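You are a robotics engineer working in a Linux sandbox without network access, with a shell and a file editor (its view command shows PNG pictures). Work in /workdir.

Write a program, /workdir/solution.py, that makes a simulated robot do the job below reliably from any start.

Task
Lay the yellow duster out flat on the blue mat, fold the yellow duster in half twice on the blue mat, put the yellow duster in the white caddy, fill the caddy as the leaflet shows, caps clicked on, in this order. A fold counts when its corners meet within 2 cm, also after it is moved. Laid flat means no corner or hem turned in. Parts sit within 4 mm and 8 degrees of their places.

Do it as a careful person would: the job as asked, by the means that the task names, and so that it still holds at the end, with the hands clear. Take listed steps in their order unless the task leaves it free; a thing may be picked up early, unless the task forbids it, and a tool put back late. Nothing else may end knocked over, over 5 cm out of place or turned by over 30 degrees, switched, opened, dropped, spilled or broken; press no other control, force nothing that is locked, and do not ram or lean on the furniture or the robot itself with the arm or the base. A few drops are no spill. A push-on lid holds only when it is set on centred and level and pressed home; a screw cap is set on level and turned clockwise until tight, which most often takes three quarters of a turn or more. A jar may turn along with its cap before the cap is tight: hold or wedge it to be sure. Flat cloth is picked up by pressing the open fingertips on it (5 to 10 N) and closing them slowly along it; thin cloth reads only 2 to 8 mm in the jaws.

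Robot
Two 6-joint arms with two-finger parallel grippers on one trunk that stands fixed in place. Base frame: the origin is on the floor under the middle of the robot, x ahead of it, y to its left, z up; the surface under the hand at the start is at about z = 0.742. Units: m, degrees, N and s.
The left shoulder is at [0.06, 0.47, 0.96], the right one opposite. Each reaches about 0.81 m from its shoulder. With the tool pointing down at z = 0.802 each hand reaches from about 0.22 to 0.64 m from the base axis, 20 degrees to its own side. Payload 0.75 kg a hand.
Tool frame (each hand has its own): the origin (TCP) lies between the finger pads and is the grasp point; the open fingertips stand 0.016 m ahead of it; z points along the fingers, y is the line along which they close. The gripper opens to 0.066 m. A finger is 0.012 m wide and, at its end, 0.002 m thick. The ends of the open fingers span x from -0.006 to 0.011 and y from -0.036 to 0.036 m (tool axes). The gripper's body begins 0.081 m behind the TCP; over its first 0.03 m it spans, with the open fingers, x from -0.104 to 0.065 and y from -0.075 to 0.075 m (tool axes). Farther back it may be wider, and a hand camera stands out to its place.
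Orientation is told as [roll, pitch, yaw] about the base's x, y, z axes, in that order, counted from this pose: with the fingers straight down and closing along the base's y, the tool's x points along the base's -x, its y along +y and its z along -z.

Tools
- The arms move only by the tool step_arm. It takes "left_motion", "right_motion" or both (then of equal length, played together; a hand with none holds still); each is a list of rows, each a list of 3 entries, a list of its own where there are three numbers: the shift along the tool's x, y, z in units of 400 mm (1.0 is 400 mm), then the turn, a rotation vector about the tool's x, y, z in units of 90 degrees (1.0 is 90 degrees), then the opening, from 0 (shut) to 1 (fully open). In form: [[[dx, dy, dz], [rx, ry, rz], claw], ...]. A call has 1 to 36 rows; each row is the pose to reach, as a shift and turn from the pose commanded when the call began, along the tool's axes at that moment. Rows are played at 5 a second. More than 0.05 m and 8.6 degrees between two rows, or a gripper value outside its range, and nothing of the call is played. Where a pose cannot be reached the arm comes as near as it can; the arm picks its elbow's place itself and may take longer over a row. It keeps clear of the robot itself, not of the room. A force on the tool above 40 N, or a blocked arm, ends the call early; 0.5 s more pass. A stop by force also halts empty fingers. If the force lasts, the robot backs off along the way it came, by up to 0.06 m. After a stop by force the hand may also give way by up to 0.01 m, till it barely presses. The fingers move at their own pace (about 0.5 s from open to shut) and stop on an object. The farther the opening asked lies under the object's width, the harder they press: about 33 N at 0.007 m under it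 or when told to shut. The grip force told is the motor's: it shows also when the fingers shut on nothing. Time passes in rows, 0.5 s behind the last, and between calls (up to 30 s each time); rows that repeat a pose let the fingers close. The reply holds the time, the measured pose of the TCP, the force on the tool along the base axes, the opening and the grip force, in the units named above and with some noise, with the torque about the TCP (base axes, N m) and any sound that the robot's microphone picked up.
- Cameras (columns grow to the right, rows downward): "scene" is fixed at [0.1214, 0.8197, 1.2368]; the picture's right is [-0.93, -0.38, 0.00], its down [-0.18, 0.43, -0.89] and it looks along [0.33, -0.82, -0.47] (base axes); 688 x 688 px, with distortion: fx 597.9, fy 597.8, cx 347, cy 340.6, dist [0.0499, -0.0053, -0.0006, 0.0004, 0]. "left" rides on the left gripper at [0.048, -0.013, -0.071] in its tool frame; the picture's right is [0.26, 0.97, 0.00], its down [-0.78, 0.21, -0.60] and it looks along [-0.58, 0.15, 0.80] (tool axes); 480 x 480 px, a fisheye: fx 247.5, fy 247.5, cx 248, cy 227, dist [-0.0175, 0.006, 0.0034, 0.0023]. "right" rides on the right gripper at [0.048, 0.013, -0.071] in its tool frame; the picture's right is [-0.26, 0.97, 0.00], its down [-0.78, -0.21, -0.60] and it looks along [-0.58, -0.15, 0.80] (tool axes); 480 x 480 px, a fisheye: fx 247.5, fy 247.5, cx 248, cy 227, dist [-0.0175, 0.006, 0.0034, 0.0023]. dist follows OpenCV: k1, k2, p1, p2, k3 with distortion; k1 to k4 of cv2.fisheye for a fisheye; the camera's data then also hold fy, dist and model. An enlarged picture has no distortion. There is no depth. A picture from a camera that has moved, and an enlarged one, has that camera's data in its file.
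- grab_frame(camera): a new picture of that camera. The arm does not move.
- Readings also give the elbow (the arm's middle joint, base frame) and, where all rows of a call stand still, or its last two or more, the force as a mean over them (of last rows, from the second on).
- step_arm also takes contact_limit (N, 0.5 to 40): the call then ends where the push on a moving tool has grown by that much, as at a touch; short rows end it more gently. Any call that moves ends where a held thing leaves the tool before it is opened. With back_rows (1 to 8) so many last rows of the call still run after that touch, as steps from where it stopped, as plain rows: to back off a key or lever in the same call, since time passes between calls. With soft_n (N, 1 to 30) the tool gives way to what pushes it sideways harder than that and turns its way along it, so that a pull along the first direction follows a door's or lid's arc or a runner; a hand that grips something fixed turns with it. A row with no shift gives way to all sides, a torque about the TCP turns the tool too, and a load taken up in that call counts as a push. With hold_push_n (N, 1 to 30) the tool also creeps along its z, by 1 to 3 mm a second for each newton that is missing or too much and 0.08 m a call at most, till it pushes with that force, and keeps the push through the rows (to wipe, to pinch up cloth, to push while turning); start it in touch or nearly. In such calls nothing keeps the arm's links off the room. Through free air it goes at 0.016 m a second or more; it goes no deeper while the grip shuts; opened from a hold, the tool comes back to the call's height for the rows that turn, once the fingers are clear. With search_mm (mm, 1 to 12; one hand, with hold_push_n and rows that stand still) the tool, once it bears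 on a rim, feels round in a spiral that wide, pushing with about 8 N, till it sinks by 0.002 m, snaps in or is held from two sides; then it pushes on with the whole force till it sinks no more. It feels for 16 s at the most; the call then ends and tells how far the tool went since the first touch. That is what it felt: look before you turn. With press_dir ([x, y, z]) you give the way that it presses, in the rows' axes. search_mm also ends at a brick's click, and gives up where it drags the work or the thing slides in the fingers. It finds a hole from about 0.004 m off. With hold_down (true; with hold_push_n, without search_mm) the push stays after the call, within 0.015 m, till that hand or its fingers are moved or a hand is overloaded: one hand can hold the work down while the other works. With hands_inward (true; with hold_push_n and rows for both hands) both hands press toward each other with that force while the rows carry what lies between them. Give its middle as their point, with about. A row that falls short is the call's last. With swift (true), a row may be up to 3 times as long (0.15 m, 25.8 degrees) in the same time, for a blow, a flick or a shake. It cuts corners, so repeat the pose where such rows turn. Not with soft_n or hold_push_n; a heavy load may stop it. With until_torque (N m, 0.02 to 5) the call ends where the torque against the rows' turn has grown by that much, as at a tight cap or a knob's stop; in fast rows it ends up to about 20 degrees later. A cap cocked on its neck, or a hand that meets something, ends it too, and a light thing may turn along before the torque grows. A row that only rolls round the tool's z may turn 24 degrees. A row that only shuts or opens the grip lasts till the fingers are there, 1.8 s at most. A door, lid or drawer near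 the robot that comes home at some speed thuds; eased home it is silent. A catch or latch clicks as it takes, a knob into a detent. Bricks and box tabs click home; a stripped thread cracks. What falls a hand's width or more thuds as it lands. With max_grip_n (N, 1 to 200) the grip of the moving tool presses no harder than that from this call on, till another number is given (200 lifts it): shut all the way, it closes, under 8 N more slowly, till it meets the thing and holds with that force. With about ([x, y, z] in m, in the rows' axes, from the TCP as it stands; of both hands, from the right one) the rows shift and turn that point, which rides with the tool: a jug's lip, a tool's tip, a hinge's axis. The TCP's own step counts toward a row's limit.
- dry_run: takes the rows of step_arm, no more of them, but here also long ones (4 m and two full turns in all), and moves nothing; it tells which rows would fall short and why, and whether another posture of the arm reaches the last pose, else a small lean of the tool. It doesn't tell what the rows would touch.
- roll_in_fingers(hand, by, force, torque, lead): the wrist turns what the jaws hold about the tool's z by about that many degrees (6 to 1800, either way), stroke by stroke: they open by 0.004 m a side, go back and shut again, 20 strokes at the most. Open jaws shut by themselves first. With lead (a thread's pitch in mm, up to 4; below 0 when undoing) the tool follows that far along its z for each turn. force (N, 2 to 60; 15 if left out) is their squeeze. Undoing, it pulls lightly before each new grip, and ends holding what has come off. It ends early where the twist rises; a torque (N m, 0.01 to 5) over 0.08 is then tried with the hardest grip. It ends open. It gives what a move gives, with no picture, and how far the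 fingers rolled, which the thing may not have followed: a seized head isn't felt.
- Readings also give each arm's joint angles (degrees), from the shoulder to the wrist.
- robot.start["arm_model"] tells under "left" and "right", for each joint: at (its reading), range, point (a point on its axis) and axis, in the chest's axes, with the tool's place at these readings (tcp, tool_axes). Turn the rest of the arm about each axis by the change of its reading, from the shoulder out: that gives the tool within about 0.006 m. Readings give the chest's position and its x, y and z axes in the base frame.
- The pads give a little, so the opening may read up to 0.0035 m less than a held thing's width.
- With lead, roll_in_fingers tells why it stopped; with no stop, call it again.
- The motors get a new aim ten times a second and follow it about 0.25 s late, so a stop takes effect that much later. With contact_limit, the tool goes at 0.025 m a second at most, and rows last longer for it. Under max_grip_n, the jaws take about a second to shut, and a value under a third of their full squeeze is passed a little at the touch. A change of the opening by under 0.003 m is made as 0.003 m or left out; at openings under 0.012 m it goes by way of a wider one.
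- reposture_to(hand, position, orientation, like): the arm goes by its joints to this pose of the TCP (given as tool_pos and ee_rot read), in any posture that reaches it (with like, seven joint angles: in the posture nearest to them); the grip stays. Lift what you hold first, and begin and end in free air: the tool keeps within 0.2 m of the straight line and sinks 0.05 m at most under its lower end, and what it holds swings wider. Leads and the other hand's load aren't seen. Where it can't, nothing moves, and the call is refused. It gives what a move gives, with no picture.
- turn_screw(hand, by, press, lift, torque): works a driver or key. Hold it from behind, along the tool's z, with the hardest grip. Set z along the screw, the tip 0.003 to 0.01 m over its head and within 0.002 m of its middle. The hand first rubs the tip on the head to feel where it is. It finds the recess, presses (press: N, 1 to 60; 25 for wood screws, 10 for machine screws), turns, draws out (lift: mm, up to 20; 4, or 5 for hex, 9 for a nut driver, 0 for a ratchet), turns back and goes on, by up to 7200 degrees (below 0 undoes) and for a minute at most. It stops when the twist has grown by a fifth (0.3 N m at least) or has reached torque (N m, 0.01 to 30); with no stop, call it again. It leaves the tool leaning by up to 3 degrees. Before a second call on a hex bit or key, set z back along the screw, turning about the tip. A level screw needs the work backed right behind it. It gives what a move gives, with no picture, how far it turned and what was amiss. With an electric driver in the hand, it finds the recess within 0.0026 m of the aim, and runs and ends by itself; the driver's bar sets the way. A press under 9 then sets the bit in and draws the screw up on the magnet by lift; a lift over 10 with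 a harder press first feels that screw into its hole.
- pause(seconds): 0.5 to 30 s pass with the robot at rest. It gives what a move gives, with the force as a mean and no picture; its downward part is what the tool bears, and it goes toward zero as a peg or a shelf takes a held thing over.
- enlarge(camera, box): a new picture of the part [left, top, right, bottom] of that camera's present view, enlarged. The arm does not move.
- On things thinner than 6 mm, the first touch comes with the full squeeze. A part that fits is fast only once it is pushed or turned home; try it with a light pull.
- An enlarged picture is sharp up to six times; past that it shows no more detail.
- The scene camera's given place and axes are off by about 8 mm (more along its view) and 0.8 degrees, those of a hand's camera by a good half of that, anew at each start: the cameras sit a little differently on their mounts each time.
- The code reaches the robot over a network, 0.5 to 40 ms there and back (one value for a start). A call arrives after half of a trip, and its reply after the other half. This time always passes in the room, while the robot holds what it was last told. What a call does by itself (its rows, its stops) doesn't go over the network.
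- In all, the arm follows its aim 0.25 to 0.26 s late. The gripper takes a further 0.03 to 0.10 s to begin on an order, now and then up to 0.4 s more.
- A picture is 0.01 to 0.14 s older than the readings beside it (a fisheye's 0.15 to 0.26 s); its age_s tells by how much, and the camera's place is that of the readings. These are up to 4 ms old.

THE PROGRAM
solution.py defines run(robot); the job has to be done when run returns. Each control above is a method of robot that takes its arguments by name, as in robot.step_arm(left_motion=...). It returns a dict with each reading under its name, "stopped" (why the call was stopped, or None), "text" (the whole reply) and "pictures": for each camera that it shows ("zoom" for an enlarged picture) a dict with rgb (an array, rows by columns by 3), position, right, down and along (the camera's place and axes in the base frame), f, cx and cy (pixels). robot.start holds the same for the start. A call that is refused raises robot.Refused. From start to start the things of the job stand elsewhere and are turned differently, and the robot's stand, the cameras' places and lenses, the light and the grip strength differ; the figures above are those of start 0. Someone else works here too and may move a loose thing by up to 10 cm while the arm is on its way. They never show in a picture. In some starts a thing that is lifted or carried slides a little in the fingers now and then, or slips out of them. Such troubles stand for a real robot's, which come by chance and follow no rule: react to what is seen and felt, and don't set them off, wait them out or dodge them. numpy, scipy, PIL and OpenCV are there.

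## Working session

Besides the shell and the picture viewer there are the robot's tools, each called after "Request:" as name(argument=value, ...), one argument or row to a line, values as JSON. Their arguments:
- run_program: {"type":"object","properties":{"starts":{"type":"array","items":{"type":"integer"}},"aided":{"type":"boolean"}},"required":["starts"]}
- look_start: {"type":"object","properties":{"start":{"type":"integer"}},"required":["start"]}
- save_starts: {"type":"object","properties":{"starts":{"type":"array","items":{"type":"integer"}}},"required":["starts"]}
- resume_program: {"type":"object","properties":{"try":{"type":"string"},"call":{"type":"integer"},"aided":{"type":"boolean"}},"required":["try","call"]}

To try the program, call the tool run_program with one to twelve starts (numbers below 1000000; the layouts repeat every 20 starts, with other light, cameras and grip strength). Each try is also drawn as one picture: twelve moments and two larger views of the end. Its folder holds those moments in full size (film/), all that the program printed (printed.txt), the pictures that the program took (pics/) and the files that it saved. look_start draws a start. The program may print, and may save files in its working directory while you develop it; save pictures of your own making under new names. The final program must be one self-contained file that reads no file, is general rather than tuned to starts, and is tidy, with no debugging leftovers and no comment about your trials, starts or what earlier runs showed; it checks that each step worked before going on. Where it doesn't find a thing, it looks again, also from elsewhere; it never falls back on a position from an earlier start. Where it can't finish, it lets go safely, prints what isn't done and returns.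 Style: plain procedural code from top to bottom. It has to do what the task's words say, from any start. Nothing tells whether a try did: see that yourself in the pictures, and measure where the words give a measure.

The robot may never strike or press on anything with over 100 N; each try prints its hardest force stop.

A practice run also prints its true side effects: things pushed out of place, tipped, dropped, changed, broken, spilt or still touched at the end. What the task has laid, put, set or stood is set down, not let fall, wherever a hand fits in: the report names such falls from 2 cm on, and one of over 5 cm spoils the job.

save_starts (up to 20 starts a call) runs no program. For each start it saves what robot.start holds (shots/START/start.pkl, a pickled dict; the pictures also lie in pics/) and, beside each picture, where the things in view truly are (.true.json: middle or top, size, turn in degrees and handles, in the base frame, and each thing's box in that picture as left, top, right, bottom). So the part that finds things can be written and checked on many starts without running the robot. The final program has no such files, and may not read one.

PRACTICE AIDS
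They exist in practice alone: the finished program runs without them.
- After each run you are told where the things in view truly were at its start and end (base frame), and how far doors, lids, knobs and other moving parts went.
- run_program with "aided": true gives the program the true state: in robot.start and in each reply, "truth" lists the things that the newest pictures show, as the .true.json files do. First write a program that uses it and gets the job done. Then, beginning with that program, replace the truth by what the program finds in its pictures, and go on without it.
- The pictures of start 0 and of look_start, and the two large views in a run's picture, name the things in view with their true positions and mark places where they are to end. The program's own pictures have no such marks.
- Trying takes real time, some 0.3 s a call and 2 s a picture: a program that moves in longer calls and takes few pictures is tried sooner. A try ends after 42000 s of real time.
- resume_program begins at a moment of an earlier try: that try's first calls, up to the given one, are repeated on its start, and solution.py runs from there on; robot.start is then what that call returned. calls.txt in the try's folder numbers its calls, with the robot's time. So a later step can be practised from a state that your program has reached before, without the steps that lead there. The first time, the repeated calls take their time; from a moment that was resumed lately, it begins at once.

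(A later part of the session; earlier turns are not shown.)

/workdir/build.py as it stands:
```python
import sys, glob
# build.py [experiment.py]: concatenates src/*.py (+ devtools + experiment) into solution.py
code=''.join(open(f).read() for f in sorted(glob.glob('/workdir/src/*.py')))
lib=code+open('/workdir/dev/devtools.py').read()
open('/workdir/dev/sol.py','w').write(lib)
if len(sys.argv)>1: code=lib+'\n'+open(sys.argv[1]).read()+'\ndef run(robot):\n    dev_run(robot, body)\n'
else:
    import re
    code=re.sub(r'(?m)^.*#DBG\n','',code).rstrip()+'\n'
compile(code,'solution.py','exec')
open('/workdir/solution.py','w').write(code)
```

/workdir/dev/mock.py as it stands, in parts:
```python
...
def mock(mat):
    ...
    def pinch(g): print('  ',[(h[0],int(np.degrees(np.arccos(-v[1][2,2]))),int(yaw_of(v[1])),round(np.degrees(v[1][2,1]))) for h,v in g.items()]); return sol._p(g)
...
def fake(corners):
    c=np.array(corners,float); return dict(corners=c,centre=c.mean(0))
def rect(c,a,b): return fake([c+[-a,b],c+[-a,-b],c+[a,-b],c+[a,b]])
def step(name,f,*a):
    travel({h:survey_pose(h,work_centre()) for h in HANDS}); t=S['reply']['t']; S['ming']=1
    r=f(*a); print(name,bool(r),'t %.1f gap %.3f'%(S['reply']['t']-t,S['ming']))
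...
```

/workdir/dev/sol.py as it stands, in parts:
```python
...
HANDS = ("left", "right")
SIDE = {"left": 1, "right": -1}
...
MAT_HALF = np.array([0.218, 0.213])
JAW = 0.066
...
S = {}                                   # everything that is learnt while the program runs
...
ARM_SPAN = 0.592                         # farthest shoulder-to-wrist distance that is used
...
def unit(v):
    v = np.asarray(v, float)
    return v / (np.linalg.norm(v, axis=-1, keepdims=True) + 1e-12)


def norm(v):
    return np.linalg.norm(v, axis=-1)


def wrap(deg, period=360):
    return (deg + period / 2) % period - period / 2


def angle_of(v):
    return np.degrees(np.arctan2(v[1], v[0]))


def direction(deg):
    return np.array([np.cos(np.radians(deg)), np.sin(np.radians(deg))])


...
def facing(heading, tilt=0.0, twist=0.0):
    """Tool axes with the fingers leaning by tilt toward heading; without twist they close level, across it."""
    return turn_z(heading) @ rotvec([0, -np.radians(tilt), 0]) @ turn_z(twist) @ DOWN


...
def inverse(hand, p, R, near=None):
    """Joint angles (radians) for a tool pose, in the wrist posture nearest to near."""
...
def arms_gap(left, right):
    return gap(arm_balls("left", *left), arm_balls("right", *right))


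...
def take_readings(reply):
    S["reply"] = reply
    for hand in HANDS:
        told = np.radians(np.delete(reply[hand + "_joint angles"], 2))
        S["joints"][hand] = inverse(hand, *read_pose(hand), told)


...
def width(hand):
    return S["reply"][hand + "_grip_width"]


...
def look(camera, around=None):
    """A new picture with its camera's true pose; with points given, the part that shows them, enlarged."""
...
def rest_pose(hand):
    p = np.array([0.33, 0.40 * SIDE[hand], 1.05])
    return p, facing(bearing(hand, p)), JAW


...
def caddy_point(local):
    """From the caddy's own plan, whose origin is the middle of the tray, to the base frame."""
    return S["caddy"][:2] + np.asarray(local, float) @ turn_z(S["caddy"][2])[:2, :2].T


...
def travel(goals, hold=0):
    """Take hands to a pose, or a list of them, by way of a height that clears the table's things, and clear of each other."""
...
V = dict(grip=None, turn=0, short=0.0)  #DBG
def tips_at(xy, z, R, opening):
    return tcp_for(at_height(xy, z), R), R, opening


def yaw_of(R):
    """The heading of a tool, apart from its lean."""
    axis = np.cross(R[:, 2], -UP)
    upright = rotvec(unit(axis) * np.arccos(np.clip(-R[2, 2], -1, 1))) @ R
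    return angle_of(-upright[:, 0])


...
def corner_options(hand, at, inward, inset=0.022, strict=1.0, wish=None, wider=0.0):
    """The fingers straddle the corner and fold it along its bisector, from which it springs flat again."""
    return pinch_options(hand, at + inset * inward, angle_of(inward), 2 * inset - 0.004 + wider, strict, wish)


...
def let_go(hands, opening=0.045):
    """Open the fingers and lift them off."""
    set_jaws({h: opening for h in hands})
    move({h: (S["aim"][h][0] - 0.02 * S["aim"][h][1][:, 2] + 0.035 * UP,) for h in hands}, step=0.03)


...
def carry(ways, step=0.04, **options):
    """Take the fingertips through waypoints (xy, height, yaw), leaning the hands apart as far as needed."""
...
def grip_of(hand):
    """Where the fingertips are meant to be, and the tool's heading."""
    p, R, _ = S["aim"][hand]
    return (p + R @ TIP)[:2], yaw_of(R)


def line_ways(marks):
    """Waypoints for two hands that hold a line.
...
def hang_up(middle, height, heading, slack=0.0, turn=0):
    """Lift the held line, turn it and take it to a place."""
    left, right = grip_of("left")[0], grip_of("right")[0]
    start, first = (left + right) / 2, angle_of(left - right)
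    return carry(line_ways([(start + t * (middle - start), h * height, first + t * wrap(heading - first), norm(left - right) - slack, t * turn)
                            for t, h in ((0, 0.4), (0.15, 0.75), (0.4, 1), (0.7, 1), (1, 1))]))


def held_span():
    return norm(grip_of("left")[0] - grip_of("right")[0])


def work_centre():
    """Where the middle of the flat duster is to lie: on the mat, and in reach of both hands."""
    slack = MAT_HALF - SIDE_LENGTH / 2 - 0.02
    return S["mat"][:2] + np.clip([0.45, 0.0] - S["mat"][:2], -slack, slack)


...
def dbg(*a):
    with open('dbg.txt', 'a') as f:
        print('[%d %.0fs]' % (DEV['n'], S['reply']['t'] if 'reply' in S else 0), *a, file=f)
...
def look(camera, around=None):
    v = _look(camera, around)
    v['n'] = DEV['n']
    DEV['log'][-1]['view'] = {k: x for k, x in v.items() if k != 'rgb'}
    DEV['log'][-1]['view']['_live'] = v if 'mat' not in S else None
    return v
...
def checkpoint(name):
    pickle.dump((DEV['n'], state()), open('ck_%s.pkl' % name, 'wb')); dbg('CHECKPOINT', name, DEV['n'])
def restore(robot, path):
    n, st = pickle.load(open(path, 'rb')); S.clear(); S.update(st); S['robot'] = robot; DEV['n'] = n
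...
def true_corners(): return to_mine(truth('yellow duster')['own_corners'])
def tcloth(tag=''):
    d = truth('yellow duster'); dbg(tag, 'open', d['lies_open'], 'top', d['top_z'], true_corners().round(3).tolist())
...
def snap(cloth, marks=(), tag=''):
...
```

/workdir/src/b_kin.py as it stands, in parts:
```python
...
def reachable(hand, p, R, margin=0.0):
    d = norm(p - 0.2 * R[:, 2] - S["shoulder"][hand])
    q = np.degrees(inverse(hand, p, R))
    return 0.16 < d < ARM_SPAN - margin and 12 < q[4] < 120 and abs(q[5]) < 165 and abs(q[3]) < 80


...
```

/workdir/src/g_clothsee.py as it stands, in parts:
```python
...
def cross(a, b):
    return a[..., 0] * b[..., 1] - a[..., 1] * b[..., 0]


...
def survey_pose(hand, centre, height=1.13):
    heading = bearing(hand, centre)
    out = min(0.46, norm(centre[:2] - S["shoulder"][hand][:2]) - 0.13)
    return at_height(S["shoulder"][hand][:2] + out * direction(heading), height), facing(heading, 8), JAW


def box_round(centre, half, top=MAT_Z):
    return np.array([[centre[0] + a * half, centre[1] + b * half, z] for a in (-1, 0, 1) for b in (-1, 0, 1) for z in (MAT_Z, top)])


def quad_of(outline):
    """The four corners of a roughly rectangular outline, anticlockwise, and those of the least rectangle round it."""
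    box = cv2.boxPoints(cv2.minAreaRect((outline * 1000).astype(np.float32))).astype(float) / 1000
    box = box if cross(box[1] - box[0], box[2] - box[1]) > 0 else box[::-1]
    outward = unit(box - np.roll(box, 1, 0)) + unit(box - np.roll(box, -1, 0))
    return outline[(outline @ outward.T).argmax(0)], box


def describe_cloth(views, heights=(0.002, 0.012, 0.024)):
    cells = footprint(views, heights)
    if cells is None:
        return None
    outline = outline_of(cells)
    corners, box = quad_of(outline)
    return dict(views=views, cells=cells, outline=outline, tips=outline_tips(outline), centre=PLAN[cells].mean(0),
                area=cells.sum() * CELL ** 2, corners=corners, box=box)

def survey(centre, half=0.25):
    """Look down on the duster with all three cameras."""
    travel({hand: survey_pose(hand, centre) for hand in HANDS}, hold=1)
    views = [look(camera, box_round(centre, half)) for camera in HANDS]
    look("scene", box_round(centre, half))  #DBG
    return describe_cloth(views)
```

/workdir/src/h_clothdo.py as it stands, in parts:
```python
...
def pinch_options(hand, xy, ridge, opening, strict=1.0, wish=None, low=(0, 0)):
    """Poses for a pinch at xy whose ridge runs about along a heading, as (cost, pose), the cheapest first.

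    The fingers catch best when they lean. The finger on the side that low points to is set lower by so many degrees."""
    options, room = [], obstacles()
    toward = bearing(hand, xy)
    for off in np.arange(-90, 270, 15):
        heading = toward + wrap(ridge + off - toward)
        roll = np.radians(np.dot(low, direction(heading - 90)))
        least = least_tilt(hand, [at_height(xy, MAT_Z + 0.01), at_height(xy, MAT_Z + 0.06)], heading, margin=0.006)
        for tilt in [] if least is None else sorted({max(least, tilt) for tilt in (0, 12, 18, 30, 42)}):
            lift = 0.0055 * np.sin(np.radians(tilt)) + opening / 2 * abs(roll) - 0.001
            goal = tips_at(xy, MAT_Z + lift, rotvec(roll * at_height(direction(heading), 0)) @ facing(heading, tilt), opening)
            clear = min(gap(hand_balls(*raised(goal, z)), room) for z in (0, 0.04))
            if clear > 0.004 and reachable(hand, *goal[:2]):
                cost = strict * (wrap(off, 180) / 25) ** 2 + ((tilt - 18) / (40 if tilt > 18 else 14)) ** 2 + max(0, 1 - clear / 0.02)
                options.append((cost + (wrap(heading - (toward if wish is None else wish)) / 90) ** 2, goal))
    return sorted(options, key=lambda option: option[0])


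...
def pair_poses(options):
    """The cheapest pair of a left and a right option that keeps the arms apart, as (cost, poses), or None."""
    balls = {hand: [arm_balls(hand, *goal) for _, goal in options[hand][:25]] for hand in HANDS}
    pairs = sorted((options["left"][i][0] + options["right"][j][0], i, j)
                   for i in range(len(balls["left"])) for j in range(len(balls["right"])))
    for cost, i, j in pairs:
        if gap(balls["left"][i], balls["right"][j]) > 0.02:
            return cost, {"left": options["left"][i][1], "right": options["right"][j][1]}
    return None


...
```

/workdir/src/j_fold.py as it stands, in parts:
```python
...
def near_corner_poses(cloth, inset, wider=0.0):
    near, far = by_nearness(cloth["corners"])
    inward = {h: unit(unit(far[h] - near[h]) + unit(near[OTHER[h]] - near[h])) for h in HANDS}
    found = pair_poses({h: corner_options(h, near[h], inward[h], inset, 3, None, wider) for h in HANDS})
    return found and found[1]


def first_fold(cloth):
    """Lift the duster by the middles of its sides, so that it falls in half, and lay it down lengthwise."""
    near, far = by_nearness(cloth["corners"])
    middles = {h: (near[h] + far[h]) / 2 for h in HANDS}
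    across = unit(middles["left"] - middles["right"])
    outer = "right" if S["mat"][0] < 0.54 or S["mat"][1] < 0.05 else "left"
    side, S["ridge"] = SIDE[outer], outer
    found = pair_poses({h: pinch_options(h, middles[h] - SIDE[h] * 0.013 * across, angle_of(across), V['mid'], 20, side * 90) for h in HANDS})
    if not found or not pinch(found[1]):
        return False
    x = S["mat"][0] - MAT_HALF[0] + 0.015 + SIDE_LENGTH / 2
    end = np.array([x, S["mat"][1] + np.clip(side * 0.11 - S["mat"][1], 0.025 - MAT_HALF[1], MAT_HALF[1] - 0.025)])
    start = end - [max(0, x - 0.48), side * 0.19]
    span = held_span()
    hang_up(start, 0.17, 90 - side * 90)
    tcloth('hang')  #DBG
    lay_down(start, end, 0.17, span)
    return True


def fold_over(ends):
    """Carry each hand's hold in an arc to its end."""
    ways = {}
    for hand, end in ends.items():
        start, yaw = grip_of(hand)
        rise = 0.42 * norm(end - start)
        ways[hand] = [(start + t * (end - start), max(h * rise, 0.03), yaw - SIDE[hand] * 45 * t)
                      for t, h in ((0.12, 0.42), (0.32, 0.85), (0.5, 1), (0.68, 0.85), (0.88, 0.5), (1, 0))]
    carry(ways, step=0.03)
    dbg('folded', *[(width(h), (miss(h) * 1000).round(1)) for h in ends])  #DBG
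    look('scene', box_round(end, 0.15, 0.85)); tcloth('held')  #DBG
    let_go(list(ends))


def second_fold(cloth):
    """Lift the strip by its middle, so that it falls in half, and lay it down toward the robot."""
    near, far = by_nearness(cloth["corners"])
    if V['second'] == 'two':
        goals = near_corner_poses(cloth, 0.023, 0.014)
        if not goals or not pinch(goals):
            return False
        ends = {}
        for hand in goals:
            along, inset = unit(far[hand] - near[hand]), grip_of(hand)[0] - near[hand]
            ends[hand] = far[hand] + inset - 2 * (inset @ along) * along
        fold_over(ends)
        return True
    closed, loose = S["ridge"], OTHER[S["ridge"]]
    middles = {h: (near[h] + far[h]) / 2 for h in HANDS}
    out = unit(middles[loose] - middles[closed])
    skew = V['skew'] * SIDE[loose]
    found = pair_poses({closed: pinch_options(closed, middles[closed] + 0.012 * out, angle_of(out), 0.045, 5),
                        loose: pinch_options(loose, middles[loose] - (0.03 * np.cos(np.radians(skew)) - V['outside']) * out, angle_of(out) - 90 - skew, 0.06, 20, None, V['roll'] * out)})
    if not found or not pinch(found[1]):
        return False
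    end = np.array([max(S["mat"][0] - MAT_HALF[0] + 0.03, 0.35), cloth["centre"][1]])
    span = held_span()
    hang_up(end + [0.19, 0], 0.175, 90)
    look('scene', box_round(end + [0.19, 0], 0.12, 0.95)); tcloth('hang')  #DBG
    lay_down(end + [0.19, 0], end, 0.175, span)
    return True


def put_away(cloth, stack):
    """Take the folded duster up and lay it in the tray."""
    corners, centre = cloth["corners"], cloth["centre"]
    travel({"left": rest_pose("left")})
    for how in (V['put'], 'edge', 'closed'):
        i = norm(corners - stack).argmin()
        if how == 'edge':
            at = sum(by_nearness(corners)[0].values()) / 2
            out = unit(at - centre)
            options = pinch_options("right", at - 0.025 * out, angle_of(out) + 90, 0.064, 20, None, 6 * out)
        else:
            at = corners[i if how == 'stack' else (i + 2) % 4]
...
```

```bash
cd /workdir && python3 - <<'E'
import re
s=open('src/j_fold.py').read()
a=s.index('def fold_over'); 
new='''def second_fold(cloth):
    """Hang the strip from its near end, lay its tail away from the robot and draw the held end back over it."""
    goals = near_corner_poses(cloth, V['inset2'], JAW - 2 * V['inset2'] + 0.004)
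    dbg('poses', *[(round(np.degrees(np.arccos(-g[1][2, 2]))), round(yaw_of(g[1]))) for g in goals.values()])  #DBG
    if not goals or not pinch(goals):
        return False
    tcloth('lifted')  #DBG
    span = held_span() - V['slack2']
    tail = np.array([max(S["mat"][0] - MAT_HALF[0] + 0.04, 0.34), np.clip(-0.02, S["mat"][1] - 0.12, S["mat"][1] + 0.12)])
    hang_up(tail - [0.015, 0], 0.315, 90, V['slack2'])
    tcloth('hang'); look('scene', box_round(tail, 0.12, 1.1))  #DBG
    carry(line_ways([(tail + [dx, 0], h, 90, span, 0) for dx, h in ((0, 0.285), (0.09, 0.21), (0.185, 0.125), (0.13, 0.115), (0.07, 0.085))]), step=0.03, hold=1)
    tcloth('pause'); views = [look(h, box_round(tail + [0.03, 0], 0.12)) for h in HANDS]; look('scene', box_round(tail, 0.15, 0.9))  #DBG
    C = true_corners(); low = C[np.argsort(C[:, 2])[:2], :2].mean(0)
    side = 1 if low[1] > tail[1] else -1
    end = low + [V['inset2'] * 0.707 + V['short'], -side * (span / 2 + V['inset2'] * 0.707)]
    carry(line_ways([(end + [dx, 0], h, 90, span, 0) for dx, h in ((0.02, 0.05), (0, V['low']))]), step=0.02, hold=1)
    tcloth('held'); look('scene', box_round(tail + [0.07, 0], 0.12, 0.85)); dbg('end', end, [width(h) for h in HANDS])  #DBG
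    let_go(HANDS)
    return True


def put_away(cloth, stack):
    """Take the folded duster up by its four corners and lay it in the tray."""
    corners, centre = cloth["corners"], cloth["centre"]
    travel({"left": rest_pose("left")})
    at = corners[norm(corners - stack).argmin()]
    options = corner_options("right", at, unit(centre - at), V['inset3'], 3, None, JAW - 2 * V['inset3'] + 0.004)
    dbg('poses', *[(round(np.degrees(np.arccos(-g[1][2, 2]))), round(yaw_of(g[1]))) for _, g in options[:1]])  #DBG
    if not options or not pinch({"right": options[0][1]}):
        return False
    tcloth('lifted')  #DBG
    here, yaw = grip_of("right")
    turn = wrap(S["caddy"][2] + 45 - angle_of(at - centre), 90)
    out, tray = direction(angle_of(at - centre) + turn), caddy_point([0, 0])
    start, end = tray - (norm(at - centre) + 0.003) * out, tray + norm(here - centre) * out
    length = norm(end - start)
    carry({"right": [(here + 0.4 * (centre - here), 0.5 * length, yaw), (centre, length + 0.06, yaw), (start, length + 0.06, yaw + turn)]}, hold=2)
    tcloth('over'); look('scene', box_round(start, 0.15, 1.0))  #DBG
    carry({"right": [(start + t * (end - start), max(0.03, h * length), yaw + turn) for t, h in ((0, 1.08), (0.15, 0.85), (0.6, 0.42), (1, 0))]}, step=0.025)
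    let_go(["right"])
    return True
'''
open('src/j_fold.py','w').write(s[:a]+new)
s=open('src/g_clothsee.py').read()
s=s.replace('''    outward = unit(box - np.roll(box, 1, 0)) + unit(box - np.roll(box, -1, 0))
    return outline[(outline @ outward.T).argmax(0)], box
''','''    outward = unit(box - np.roll(box, 1, 0)) + unit(box - np.roll(box, -1, 0))
    return np.array([sharpened(outline, i) for i in (outline @ outward.T).argmax(0)]), box


def sharpened(outline, index):
    """Where the two sides of a rounded vertex meet."""
    ahead = np.roll(outline, -index, 0)
    behind = np.roll(ahead[::-1], 1, 0)
    (p, a), (q, b) = [(side[5:12].mean(0), unit(side[14:22].mean(0) - side[5:12].mean(0))) for side in (ahead, behind)]
    shift = p + a * cross(q - p, b) / (cross(a, b) + 1e-9) - outline[index]
    return outline[index] + shift * min(1, 0.008 / norm(shift))
''')
open('src/g_clothsee.py','w').write(s)
E
cat > dev/e7.py <<'E'
def gaps():
    C=true_corners(); return np.round([norm(C[i]-C[j])*1000 for i,j in ((0,1),(1,2),(2,3),(3,0),(0,2),(1,3))]).tolist()
def body(robot):
    restore(robot,'/workdir/runs/010_start403/ck_FOLD1.pkl'); take_readings(robot.start)
    V.update(grip=18,inset2=0.023,slack2=0.003,short=0.0,low=0.024,inset3=0.025)
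    m=S['mat']; views=[look(c,box_round(work_centre(),0.25)) for c in HANDS]; cloth=describe_cloth(views); snap(cloth,(),'strip'); dbg(cloth['corners'].round(3).tolist())
    ok=second_fold(cloth)
    if not ok: let_go(HANDS)
    cloth=survey(work_centre()); snap(cloth,(),'F2'); dbg('F2',ok,gaps()); tcloth(); checkpoint('f2'); print(gaps())
    if not ok or max(gaps())>45: return
    if not put_away(cloth,true_corners().mean(0)[:2]): let_go(['right']); return
    c=S['caddy'][:2]; travel({'right':survey_pose('right',c,1.05)},hold=1)
    snap(describe_cloth([look('right',box_round(c,0.2))]),(),'caddy'); dbg('CADDY',gaps()); tcloth(); print(gaps())
E
python3 build.py dev/e7.py && python3 - <<'E'
import sys; sys.path.insert(0,'/workdir/dev')
from mock import *
V.update(grip=18,inset2=0.023,slack2=0.003,short=0.0,low=0.024,inset3=0.025,mid=.045)
sol.true_corners=lambda: np.array([[.38,.05,.74],[.38,.05,.74],[.4,0,.8],[.4,0,.8]])
for mat in [(.466,-.09),(.466,.01),(.466,.11),(.516,.01),(.566,.11),(.566,-.04)]:
    mock(mat); print('MAT',mat); c=work_centre(); sq=rect(c,.15,.15)
    step('fold1',first_fold,sq); y=grip_of('left')[0][1]; s=np.sign(y); x=mat[0]-.218+.165
    step('fold2',second_fold,rect(np.array([x,y-s*.072]),.15,.072))
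    x=max(mat[0]-.218+.04,.34)
    step('put',put_away,rect(np.array([x+.075,-.02]),.075,.072),np.array([x,-.02-s*.07]))
E
python3 - <<'E'
import pickle; n,st=pickle.load(open('/workdir/runs/010_start403/ck_FOLD1.pkl','rb')); print(n)
E
sed -n 127,131p runs/010_start403/calls.txt
```

```text
MAT (0.466, -0.09)
   [('l', 18, -90, 0), ('r', 18, -90, 0)]
fold1 True t 16.8 gap 0.076
   [('l', 29, -44, 0), ('r', 42, -165, 0)]
   lean 30 0.018
   lean 20 0.015
   lean 20 0.023
fold2 True t 19.7 gap 0.017
   [('r', 18, 136, 0)]
put True t 19.3 gap 0.099
MAT (0.466, 0.01)
   [('l', 18, -90, 0), ('r', 18, -90, 0)]
fold1 True t 17.0 gap 0.064
   [('l', 29, -44, 0), ('r', 42, -165, 0)]
   lean 30 0.018
   lean 20 0.015
   lean 20 0.023
fold2 True t 19.7 gap 0.017
   [('r', 18, 136, 0)]
put True t 18.7 gap 0.079
MAT (0.466, 0.11)
   [('l', 18, -89, 0), ('r', 0, -90, 0)]
fold1 True t 16.8 gap 0.073
129
127 193.9 s enlarge
128 193.9 s enlarge
129 193.9 s enlarge
130 197.1 s step_arm
131 198.0 s step_armTraceback (most recent call last):
  File "<stdin>", line 8, in <module>
  File "/workdir/dev/mock.py", line 27, in step
    r=f(*a); print(name,bool(r),'t %.1f gap %.3f'%(S['reply']['t']-t,S['ming']))
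  File "/workdir/dev/sol.py", line 1137, in second_fold
    dbg('poses', *[(round(np.degrees(np.arccos(-g[1][2, 2]))), round(yaw_of(g[1]))) for g in goals.values()])  #DBG
                                                                                             ^^^^^^^^^^^^
AttributeError: 'NoneType' object has no attribute 'values'
```

```bash
cd /workdir && python3 - <<'E'
import sys; sys.path.insert(0,'/workdir/dev')
from mock import *
mock((.466,.01))
for z in (0.742,0.85,1.06):
  print('z',z)
  for d in np.arange(.36,.72,.04):
    row=[]
    for t in (0,10,20,30,40,50):
        p,R,_=tips_at(S['shoulder']['right'][:2]+d*direction(55),z,facing(55,t),0)
        q=np.degrees(inverse('right',p,R)); ok=norm(p-0.2*R[:,2]-S['shoulder']['right'])<ARM_SPAN
        row.append('%5.0f'%q[4] if ok else '    -')
    print('%.2f'%d,*row)
E
```

```text
z 0.742
0.36    36    21     5   -13   -32   -53
0.40    41    26    10    -8   -26   -45
0.44    46    31    15    -2   -20   -38
0.48    52    36    20     3   -14   -32
0.52    59    42    25     9    -9   -26
0.56    68    49    32    14    -3   -20
0.60     -    58    39    21     4   -14
0.64     -     -    48    29    10    -7
0.68     -     -     -    38    19     1
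z 0.85
0.36    54    41    27    12    -5   -24
0.40    58    44    29    14    -3   -21
0.44    62    47    32    17     0   -17
0.48    67    51    36    20     4   -14
0.52    73    57    40    24     8   -10
0.56    81    63    46    29    12    -5
0.60     -    72    52    34    17    -0
0.64     -     -    61    41    23     5
0.68     -     -     -    51    30    12
z 1.06
0.36    93    82    70    57    44    31
0.40    95    83    70    57    43    29
0.44    99    85    71    57    43    28
0.48   105    89    73    58    43    28
0.52     -    95    77    61    45    29
0.56     -     -    83    65    48    31
0.60     -     -     -    71    52    34
0.64     -     -     -     -    58    38
0.68     -     -     -     -     -    45
```

```bash
cd /workdir && python3 - <<'E'
import sys; sys.path.insert(0,'/workdir/dev')
from mock import *
mock((.466,.01))
for x in (.28,.32,.36):
  for hd in (30,37,45,55):
    row=[]
    for t in (15,20,22.5,25,27.5,30):
        g={h:tips_at(np.array([x,SIDE[h]*.059]),.744,facing(-SIDE[h]*hd,t),.066) for h in HANDS}
        q=np.degrees(inverse('right',*g['right'][:2]))
        row.append('%4.0f/%3.0f/%3.0f'%(arms_gap(g['left'],g['right'])*1000,q[4],q[3]))
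    print(x,hd,*row)
E
```

```text
0.28 30   -6/ 31/-17    5/ 26/-28    9/ 24/-35   11/ 23/-43   13/ 22/-52   15/ 21/-62
0.28 37  -16/ 30/-14    0/ 24/-25    9/ 21/-32   17/ 19/-41   24/ 17/-53   26/ 17/-66
0.28 45  -27/ 28/-10   -8/ 21/-19    2/ 18/-26   12/ 15/-36   23/ 12/-50   33/ 11/-70
0.28 55  -39/ 27/ -4  -16/ 19/ -9   -4/ 15/-12    7/ 11/-19   19/  7/-33   31/  5/-67
0.32 30   -6/ 33/-14    5/ 27/-24    9/ 25/-30   11/ 22/-38   13/ 21/-47   15/ 20/-58
0.32 37  -16/ 31/-11    0/ 25/-20    9/ 21/-26   17/ 19/-34   24/ 16/-45   26/ 15/-59
0.32 45  -27/ 30/ -7   -8/ 22/-13    2/ 19/-18   12/ 15/-25   23/ 12/-37   33/ 10/-55
0.32 55  -39/ 29/ -2  -16/ 21/ -3   -4/ 17/ -4    7/ 13/ -6   19/  9/-10   31/  5/-22
0.36 30   -6/ 35/-12    5/ 29/-19    9/ 26/-25   11/ 23/-32   13/ 21/-40   15/ 19/-50
0.36 37  -16/ 34/ -9    0/ 26/-15    9/ 23/-20   17/ 20/-26   24/ 17/-35   26/ 14/-47
0.36 45  -27/ 33/ -5   -8/ 25/ -8    2/ 21/-11   12/ 17/-16   23/ 13/-23   33/ 10/-35
0.36 55  -39/ 32/  1  -16/ 24/  1   -4/ 20/  2    7/ 16/  2   19/ 12/  3   31/  7/  6
```

```bash
cd /workdir && python3 - <<'E'
s=open('src/h_clothdo.py').read()
s=s.replace("np.arange(-90, 270, 15)","np.r_[-90:270:15, -7.5, 7.5]").replace("(0, 12, 18, 30, 42)","(0, 12, 18, 24, 27, 30, 36, 42)").replace("[:25]","[:60]").replace('balls["right"][j]) > 0.02','balls["right"][j]) > 0.016')
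open('src/h_clothdo.py','w').write(s)
s=open('src/b_kin.py').read()
s=s.replace("12 < q[4] < 120","8 < q[4] < 120")
open('src/b_kin.py','w').write(s)
s=open('src/j_fold.py').read()
s=s.replace("np.clip(side * 0.11 - S","np.clip(side * 0.085 - S").replace("goals.values()])  #DBG","(goals or {}).values()])  #DBG")
open('src/j_fold.py','w').write(s)
E
python3 build.py dev/e7.py && cat > dev/m1.py <<'E'
import sys; sys.path.insert(0,'/workdir/dev')
from mock import *
V.update(grip=18,inset2=0.023,slack2=0.003,short=0.0,low=0.024,inset3=0.025,mid=.045)
sol.true_corners=lambda: np.array([[.38,.05,.74],[.38,.05,.74],[.4,0,.8],[.4,0,.8]])
mock((.566,-.04)); step('fold2',second_fold,fake([[0.357, -0.123], [0.661, -0.129], [0.668, 0.02], [0.347, 0.029]][::-1][::-1]))
for mat in [(.466,-.09),(.466,.01),(.466,.11),(.516,.01),(.566,.11),(.566,-.04)]:
    mock(mat); print('MAT',mat); c=work_centre(); sq=rect(c,.15,.15)
    step('fold1',first_fold,sq); y=grip_of('left')[0][1]; s=np.sign(y); x=mat[0]-.218+.165
    step('fold2',second_fold,rect(np.array([x,y-s*.072]),.15,.074))
    x=max(mat[0]-.218+.04,.34)
    step('put',put_away,rect(np.array([x+.075,-.02]),.075,.072),np.array([x,-.02-s*.07]))
E
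python3 dev/m1.py | grep -v lean
```

```text
   [('l', 24, -43, 0), ('r', 26, 46, 0)]
fold2 True t 15.7 gap 0.014
MAT (0.466, -0.09)
   [('l', 18, -90, 0), ('r', 18, -90, 0)]
fold1 True t 17.0 gap 0.074
   [('l', 29, -44, 0), ('r', 24, 44, 0)]
fold2 True t 15.3 gap 0.018
   [('r', 18, 136, 0)]
put True t 19.3 gap 0.099
MAT (0.466, 0.01)
   [('l', 18, -90, 0), ('r', 18, -90, 0)]
fold1 True t 17.2 gap 0.064
   [('l', 29, -44, 0), ('r', 24, 44, 0)]
fold2 True t 15.3 gap 0.017
   [('r', 18, 136, 0)]
put True t 18.7 gap 0.079
MAT (0.466, 0.11)
   [('l', 18, -89, 0), ('r', 0, -90, 0)]
fold1 True t 16.8 gap 0.073
   [('l', 24, -44, 0), ('r', 29, 44, 0)]
fold2 True t 15.5 gap 0.017
   [('r', 18, 136, 0)]
put True t 17.7 gap 0.116
MAT (0.516, 0.01)
   [('l', 18, -90, 0), ('r', 18, -89, 0)]
   short right [0.604 0.105] 0.17 0.01
fold1 True t 17.2 gap 0.070
   [('l', 26, -44, 0), ('r', 26, 44, 0)]
fold2 True t 15.5 gap 0.015
   [('r', 18, 136, 0)]
put True t 18.7 gap 0.100
MAT (0.566, 0.11)
   [('l', 18, 89, 0), ('r', 18, 90, 0)]
   short left [ 0.617 -0.105] 0.17 0.02
   short left [ 0.619 -0.088] 0.15 0.005
fold1 True t 17.0 gap 0.070
   [('l', 26, -44, 0), ('r', 26, 44, 0)]
fold2 True t 15.9 gap 0.016
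   [('r', 18, 73, 0)]
put True t 16.5 gap 0.150
MAT (0.566, -0.04)
   [('l', 18, -89, 0), ('r', 0, -89, 0)]
   short right [0.617 0.105] 0.17 0.02
   short right [0.619 0.088] 0.15 0.005
fold1 True t 16.6 gap 0.070
   [('l', 26, -44, 0), ('r', 26, 44, 0)]
fold2 True t 15.7 gap 0.016
   [('r', 22, 121, 0)]
put True t 18.7 gap 0.140
```

Request:
resume_program(
  try="010_start403",
  call=129,
  aided=true,
)

```text
start 403: the program ran to its end; ended at 245 s after 34 calls; force stops 0; side effects: none; picture: runs/011_start403/film.png
truly, at the start (base frame, m): yellow duster middle [0.422, 0.28, 0.762], its own corners [[0.469, 0.311, 0.741], [0.525, 0.252, 0.741], [0.406, 0.3, 0.795], [0.402, 0.372, 0.741]], 20% lying open; blue mat top [0.566, -0.04, 0.742], turned -90.0 degrees; white caddy top [0.519, -0.375, 0.745], turned -90.0 degrees; screen mist bottle middle [0.756, 0.314, 0.79], turned -126.0 degrees; swab tube middle [0.642, 0.286, 0.781], turned -137.0 degrees; lens brush middle [0.555, 0.211, 0.783], turned -132.0 degrees; air blower middle [0.572, 0.415, 0.797], turned -18.0 degrees; bottle cap middle [0.634, 0.339, 0.755], turned -23.0 degrees; tube cap middle [0.559, 0.297, 0.747], turned -67.0 degrees
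truly, at the end (base frame, m): yellow duster middle [0.514, -0.37, 0.765], its own corners [[0.441, -0.337, 0.749], [0.448, -0.335, 0.76], [0.441, -0.332, 0.757], [0.447, -0.323, 0.746]], 19% lying open; blue mat top [0.566, -0.04, 0.742], turned -90.0 degrees; white caddy top [0.519, -0.375, 0.745], turned -90.0 degrees; screen mist bottle middle [0.756, 0.314, 0.79], turned -126.0 degrees; swab tube middle [0.642, 0.286, 0.781], turned -137.0 degrees; lens brush middle [0.595, 0.234, 0.75], turned -65.0 degrees; air blower middle [0.572, 0.415, 0.797], turned -18.0 degrees; bottle cap middle [0.634, 0.339, 0.755], turned -23.0 degrees; tube cap middle [0.559, 0.297, 0.747], turned -66.0 degrees; white caddy middle [0.556, -0.375, 0.755], turned -90.0 degrees; green plug middle [0.412, -0.57, 0.745], turned -90.0 degrees; orange plug middle [0.415, -0.615, 0.744], turned -90.0 degrees; green lead middle [0.546, -0.57, 0.742]; yellow plug middle [0.414, -0.66, 0.745], turned -90.0 degrees; orange lead middle [0.546, -0.615, 0.742]; yellow lead middle [0.546, -0.66, 0.742]
[16.0, 2.0, 32.0, 25.0, 18.0, 31.0]
[13.0, 8.0, 15.0, 16.0, 9.0, 18.0]
```

```bash
cd /workdir; ls runs | tail -3; cat runs/011_start403/dbg.txt | cut -c1-260; ls runs/011_start403 runs/011_start403/pics; cat dev/t9.py
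```

```text
010_start814
010_start917
011_start403
[131 194s] [[0.357, -0.124], [0.666, -0.131], [0.673, 0.026], [0.348, 0.029]]
[131 194s] poses (27, -44) (24, 46)
[135 203s] pinched 4.2 ('l', 10.2, 0.0021, 17.1) ('r', 16.4, 0.0038, 17.4)
[136 204s] lifted ('l', 0.0021, 17.0) ('r', 0.0038, 17.0)
[136 204s] lifted open 0.45 top 0.792 [[0.656, 0.026, 0.743], [0.351, 0.015, 0.768], [0.352, 0.012, 0.781], [0.653, 0.032, 0.748]]
[136 204s] lean 30 0.024
[137 207s] hang open 0.08 top 1.077 [[0.373, -0.013, 0.761], [0.353, 0.044, 1.055], [0.355, 0.041, 1.069], [0.402, 0.012, 0.773]]
[138 207s] lean 30 0.021
[139 211s] pause open 0.19 top 0.847 [[0.384, -0.012, 0.743], [0.44, 0.044, 0.824], [0.441, 0.041, 0.839], [0.38, 0.011, 0.743]]
[142 211s] lean 30 0.037
[143 213s] held open 0.2 top 0.808 [[0.384, -0.012, 0.743], [0.388, -0.012, 0.766], [0.389, -0.015, 0.78], [0.383, 0.013, 0.743]]
[144 213s] end [ 0.398  -0.0754] [0.0021, 0.0038]
[150 217s] F2 True [16.0, 2.0, 32.0, 25.0, 18.0, 31.0]
[150 217s]  open 0.21 top 0.797 [[0.384, -0.012, 0.743], [0.383, -0.013, 0.759], [0.383, -0.014, 0.761], [0.383, 0.013, 0.743]]
[150 217s] CHECKPOINT f2 150
[151 220s] poses (18, 129)
[155 229s] pinched 3.5 ('r', 7.1, 0.0136, 15.7)
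[156 230s] lifted ('r', 0.0056, 16.2)
[156 230s] lifted open 0.18 top 0.804 [[0.395, 0.004, 0.743], [0.401, 0.003, 0.766], [0.397, 0.006, 0.768], [0.397, 0.013, 0.769]]
[157 235s] over open 0.13 top 1.014 [[0.579, -0.447, 0.95], [0.578, -0.448, 0.969], [0.574, -0.444, 0.969], [0.572, -0.437, 0.969]]
[163 245s] CADDY [13.0, 8.0, 15.0, 16.0, 9.0, 18.0]
[163 245s]  open 0.19 top 0.8 [[0.435, -0.339, 0.749], [0.442, -0.337, 0.76], [0.435, -0.334, 0.757], [0.441, -0.325, 0.746]]
[163 245s] wall 2980
runs/011_start403:
calls.txt
ck_f2.pkl
cloth_0131.pkl
cloth_0150.pkl
cloth_0163.pkl
dbg.txt
film
film.png
log.pkl
pics
printed.txt
snap_0131.png
snap_0150.png
snap_0163.png
solution.py

runs/011_start403/pics:
154_zoom.json
154_zoom.png
155_zoom.json
155_zoom.png
156_zoom.json
156_zoom.png
164_zoom.json
164_zoom.png
167_zoom.json
167_zoom.png
168_zoom.json
168_zoom.png
169_zoom.json
169_zoom.png
171_zoom.json
171_zoom.png
175_zoom.json
175_zoom.png
176_zoom.json
176_zoom.png
177_zoom.json
177_zoom.png
186_zoom.json
186_zoom.png
192_zoom.json
192_zoom.png
import sys,glob; sys.path.insert(0,'/workdir/dev')
from sol import *
ims=[]
for a in sys.argv[1:]:
    name,ns=a.split(':'); log,vs=load_run(name)
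    for n in ns.split(','):
        v=img([v for v in vs if v['n']==int(n)][0]); im=cv2.resize(v['rgb'],(480,480),interpolation=cv2.INTER_AREA); cv2.putText(im,name+' '+n,(5,15),0,0.5,(255,255,255),1); ims.append(im)
grid(ims,3 if len(ims)!=4 and len(ims)!=8 else 4)
```

```bash
cd /workdir && python3 - <<'E'
import sys,glob,cv2,numpy as np
d='runs/011_start403/'
fs=[d+'snap_0131.png']+[d+'pics/%d_zoom.png'%n for n in (164,167,168,169,171,175,176,177,186,192)]+[d+'snap_0150.png']
ims=[cv2.resize(cv2.imread(f),(420,420),interpolation=cv2.INTER_AREA) for f in fs]
cv2.imwrite('v/a.png',np.vstack([np.hstack(ims[i:i+4]) for i in range(0,12,4)]))
import pickle
log,st=pickle.load(open(d+'log.pkl','rb'))
print([(e['n'],round(e['wall']),e.get('t')) for e in log])
E
```

```text
[(130, 2229, None), (131, 2230, None), (132, 2247, 197.1), (133, 2253, 197.8), (134, 2276, 199.1), (135, 2366, 203.3), (136, 2390, 204.4), (137, 2412, 206.8), (138, 2414, None), (139, 2494, 210.6), (140, 2497, None), (141, 2499, None), (142, 2502, None), (143, 2559, 212.8), (144, 2561, None), (145, 2582, 213.8), (146, 2593, 214.9), (147, 2607, 217.4), (148, 2609, None), (149, 2610, None), (150, 2611, None), (151, 2625, 219.7), (152, 2652, 223.5), (153, 2667, 224.2), (154, 2689, 225.6), (155, 2743, 229.1), (156, 2756, 230.5), (157, 2850, 235.0), (158, 2852, None), (159, 2917, 238.2), (160, 2934, 239.1), (161, 2953, 240.2), (162, 2977, 244.9), (163, 2979, None)]
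```

View /workdir/v/a.png

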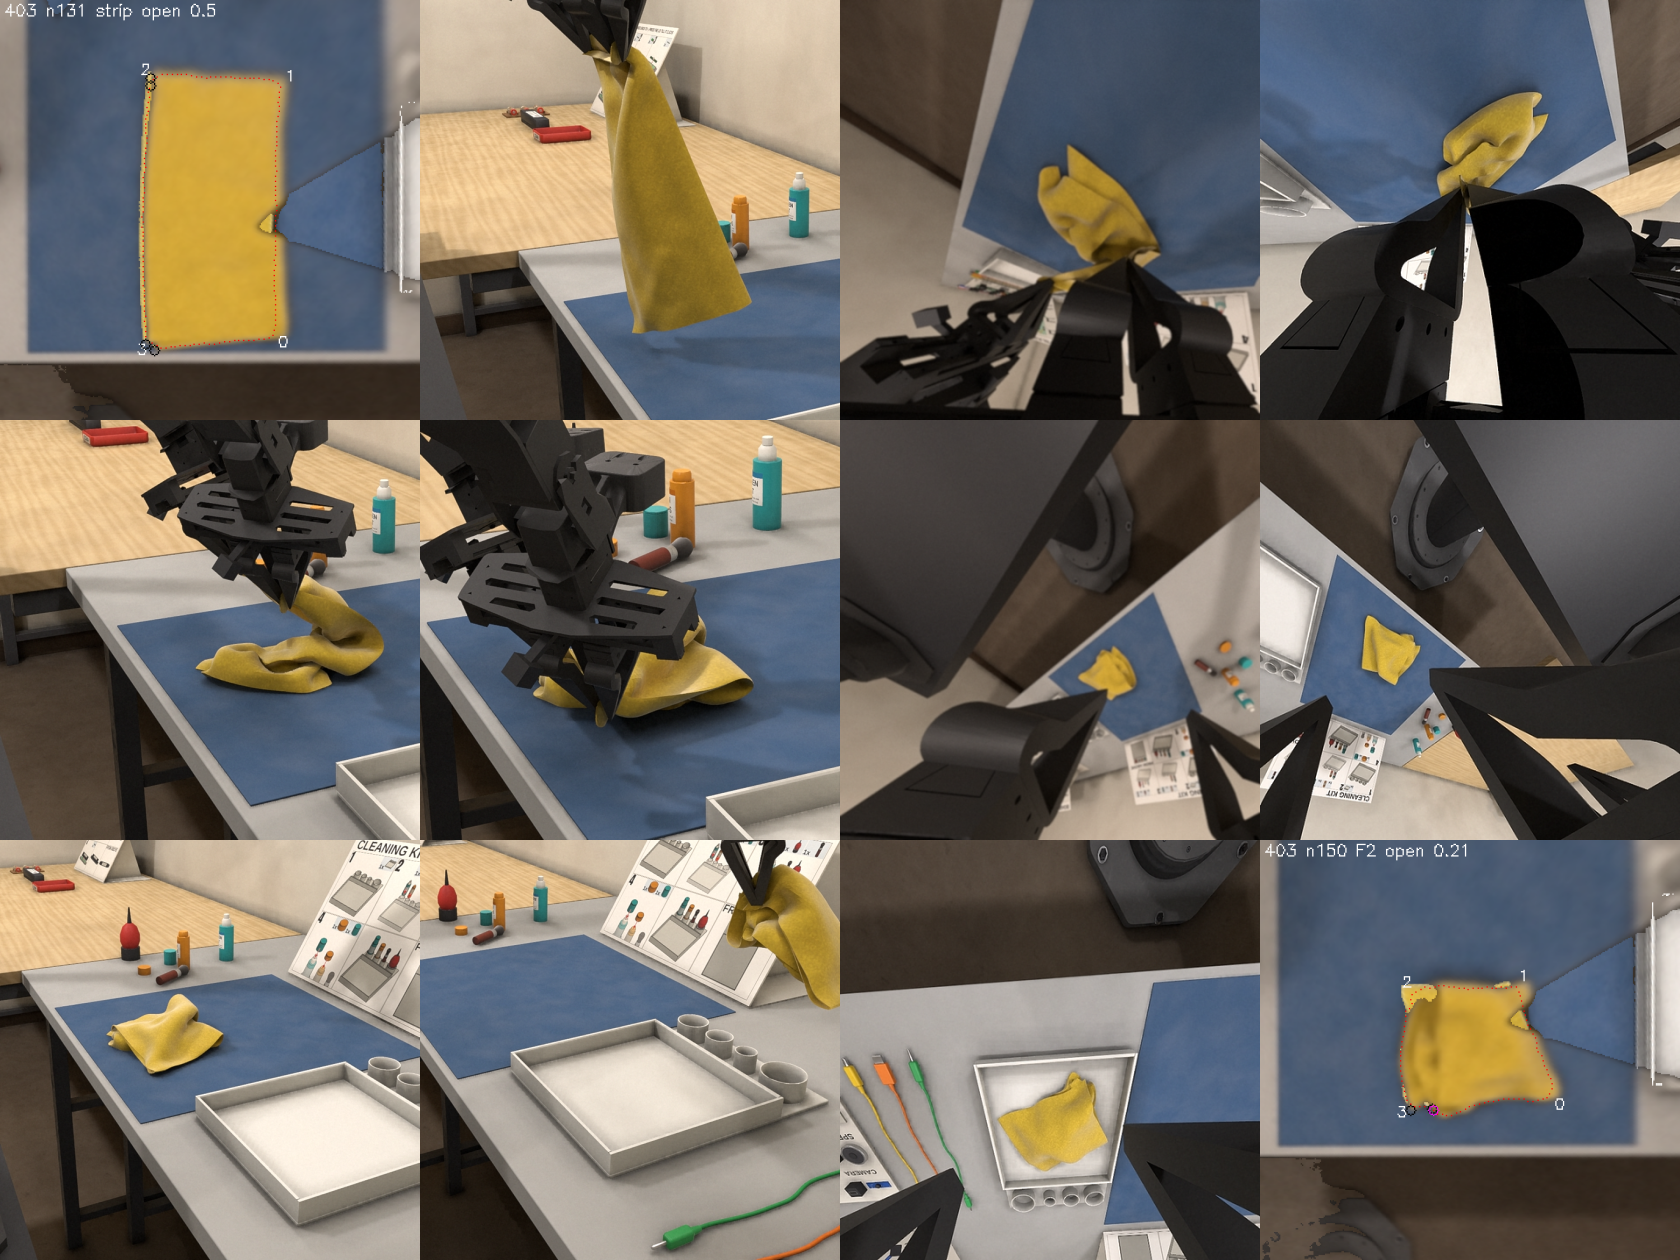

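```bash
cd /workdir && python3 - <<'E'
s=open('src/j_fold.py').read()
a=s.index("    hang_up(tail - [0.015, 0]"); b=s.index("    carry(line_ways([(tail + [dx, 0], h, 90, span, 0) for dx, h in ((0, 0.285)")
s=s[:a]+'''    carry(line_ways([(tail + [dx, 0], h, 90, span, 0) for dx, h in ((0.0, 0.08), (0.03, 0.23))]), step=0.03)
    carry(line_ways([(tail + [dx, 0], h, 90, span, 0) for dx, h in ((0.03, 0.29), (-0.005, 0.312))]), step=0.012)
    for i, (more, turn) in enumerate(V['tests']):
        carry(line_ways([(tail + [-0.005, 0], 0.312, 90, span + more, turn)]), step=0.012, hold=3)
        tcloth('hang %s %s' % (more, turn)); look('scene', box_round(tail, 0.1, 1.1))  #DBG
'''+s[b:]
s=s.replace("((0, 0.285), (0.09, 0.21), (0.185, 0.125), (0.13, 0.115), (0.07, 0.085))]), step=0.03","((0.005, 0.285), (0.095, 0.21), (0.185, 0.125), (0.13, 0.115), (0.07, 0.085))]), step=0.024")
open('src/j_fold.py','w').write(s)
s=open('dev/e7.py').read()
s=s.replace("slack2=0.003","slack2=0.0,tests=[(0,0),(0,0),(0.008,0)]").replace("if not ok or max(gaps())>45: return","if not ok or max(gaps())>22: return")
open('dev/e7.py','w').write(s)
E
python3 build.py dev/e7.py; cat > dev/pm.py <<'E'
import sys,glob,cv2,numpy as np,os
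# pm.py RUN size cols [first last]: montage of a run's enlarged pictures and snaps
d=glob.glob('/workdir/runs/'+sys.argv[1])[0]; n=int(sys.argv[2]); c=int(sys.argv[3])
fs=sorted(glob.glob(d+'/pics/*_zoom.png'),key=lambda f:int(os.path.basename(f).split('_')[0]))
if len(sys.argv)>4: fs=[fs[int(i)] for i in sys.argv[4].split(',') if int(i)<len(fs)]
if len(sys.argv)<6: fs+=sorted(glob.glob(d+'/snap_*.png'))[1:]
ims=[cv2.resize(cv2.imread(f),(n,n),interpolation=cv2.INTER_AREA) for f in fs]
while len(ims)%c: ims.append(ims[0]*0)
cv2.imwrite('/workdir/v/a.png',np.vstack([np.hstack(ims[i:i+c]) for i in range(0,len(ims),c)]))
E
```

```text
(no output)
```

Request:
resume_program(
  try="010_start403",
  call=129,
  aided=true,
)

```text
start 403: the program ran to its end; ended at 224 s after 26 calls; force stops 0; side effects: none; picture: runs/012_start403/film.png
truly, at the start (base frame, m): yellow duster middle [0.422, 0.28, 0.762], its own corners [[0.469, 0.311, 0.741], [0.525, 0.252, 0.741], [0.406, 0.3, 0.795], [0.402, 0.372, 0.741]], 20% lying open; blue mat top [0.566, -0.04, 0.742], turned -90.0 degrees; white caddy top [0.519, -0.375, 0.745], turned -90.0 degrees; screen mist bottle middle [0.756, 0.314, 0.79], turned -126.0 degrees; swab tube middle [0.642, 0.286, 0.781], turned -137.0 degrees; lens brush middle [0.555, 0.211, 0.783], turned -132.0 degrees; air blower middle [0.572, 0.415, 0.797], turned -18.0 degrees; bottle cap middle [0.634, 0.339, 0.755], turned -23.0 degrees; tube cap middle [0.559, 0.297, 0.747], turned -67.0 degrees
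truly, at the end (base frame, m): yellow duster middle [0.465, -0.064, 0.75], its own corners [[0.373, -0.022, 0.748], [0.382, -0.018, 0.746], [0.386, -0.01, 0.757], [0.41, 0.018, 0.743]], 27% lying open; blue mat top [0.566, -0.04, 0.742], turned -90.0 degrees; white caddy top [0.519, -0.375, 0.745], turned -90.0 degrees; screen mist bottle middle [0.756, 0.314, 0.79], turned -126.0 degrees; swab tube middle [0.642, 0.286, 0.781], turned -137.0 degrees; lens brush middle [0.595, 0.234, 0.75], turned -65.0 degrees; air blower middle [0.572, 0.415, 0.797], turned -18.0 degrees; bottle cap middle [0.634, 0.339, 0.755], turned -23.0 degrees; tube cap middle [0.559, 0.297, 0.747], turned -66.0 degrees
[10.0, 14.0, 39.0, 55.0, 20.0, 46.0]
```

```bash
cd /workdir; cat runs/012_start403/dbg.txt | cut -c1-200; python3 dev/pm.py '012_*' 380 4 2,3,4,5,6,7,8,11,12,13
```

```text
[131 194s] [[0.357, -0.124], [0.667, -0.131], [0.673, 0.026], [0.348, 0.028]]
[131 194s] poses (24, -44) (27, 46)
[134 202s] pinched 4.2 ('l', 11.5, 0.0024, 17.7) ('r', 14.1, 0.0032, 17.1)
[135 204s] lifted ('l', 0.0024, 17.7) ('r', 0.0032, 17.2)
[135 204s] lifted open 0.45 top 0.789 [[0.655, 0.025, 0.743], [0.352, 0.016, 0.77], [0.354, 0.012, 0.782], [0.648, 0.033, 0.749]]
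[135 204s] lean 30 0.023
[136 206s] lean 30 0.044
[137 208s] lean 30 0.049
[138 210s] hang 0 0 open 0.09 top 1.073 [[0.372, -0.009, 0.752], [0.362, 0.046, 1.054], [0.363, 0.043, 1.065], [0.417, 0.018, 0.776]]
[139 210s] lean 30 0.049
[140 211s] hang 0 0 open 0.08 top 1.073 [[0.371, -0.01, 0.752], [0.361, 0.046, 1.054], [0.363, 0.043, 1.065], [0.41, 0.018, 0.775]]
[141 211s] lean 30 0.051
[142 212s] hang 0.008 0 open 0.08 top 1.075 [[0.372, -0.011, 0.753], [0.36, 0.048, 1.053], [0.361, 0.045, 1.065], [0.408, 0.015, 0.775]]
[143 212s] lean 30 0.023
[144 217s] pause open 0.28 top 0.847 [[0.373, -0.022, 0.757], [0.438, 0.046, 0.827], [0.44, 0.043, 0.839], [0.403, 0.016, 0.743]]
[147 217s] lean 30 0.039
[148 219s] held open 0.25 top 0.787 [[0.37, -0.023, 0.755], [0.392, -0.015, 0.769], [0.394, -0.018, 0.78], [0.403, 0.016, 0.743]]
[149 219s] end [ 0.404  -0.0791] [0.0021, 0.0032]
[155 224s] F2 True [10.0, 14.0, 39.0, 55.0, 20.0, 46.0]
[155 224s]  open 0.27 top 0.778 [[0.366, -0.024, 0.748], [0.375, -0.02, 0.746], [0.379, -0.012, 0.757], [0.403, 0.016, 0.743]]
[155 224s] CHECKPOINT f2 155
[155 224s] wall 317
```

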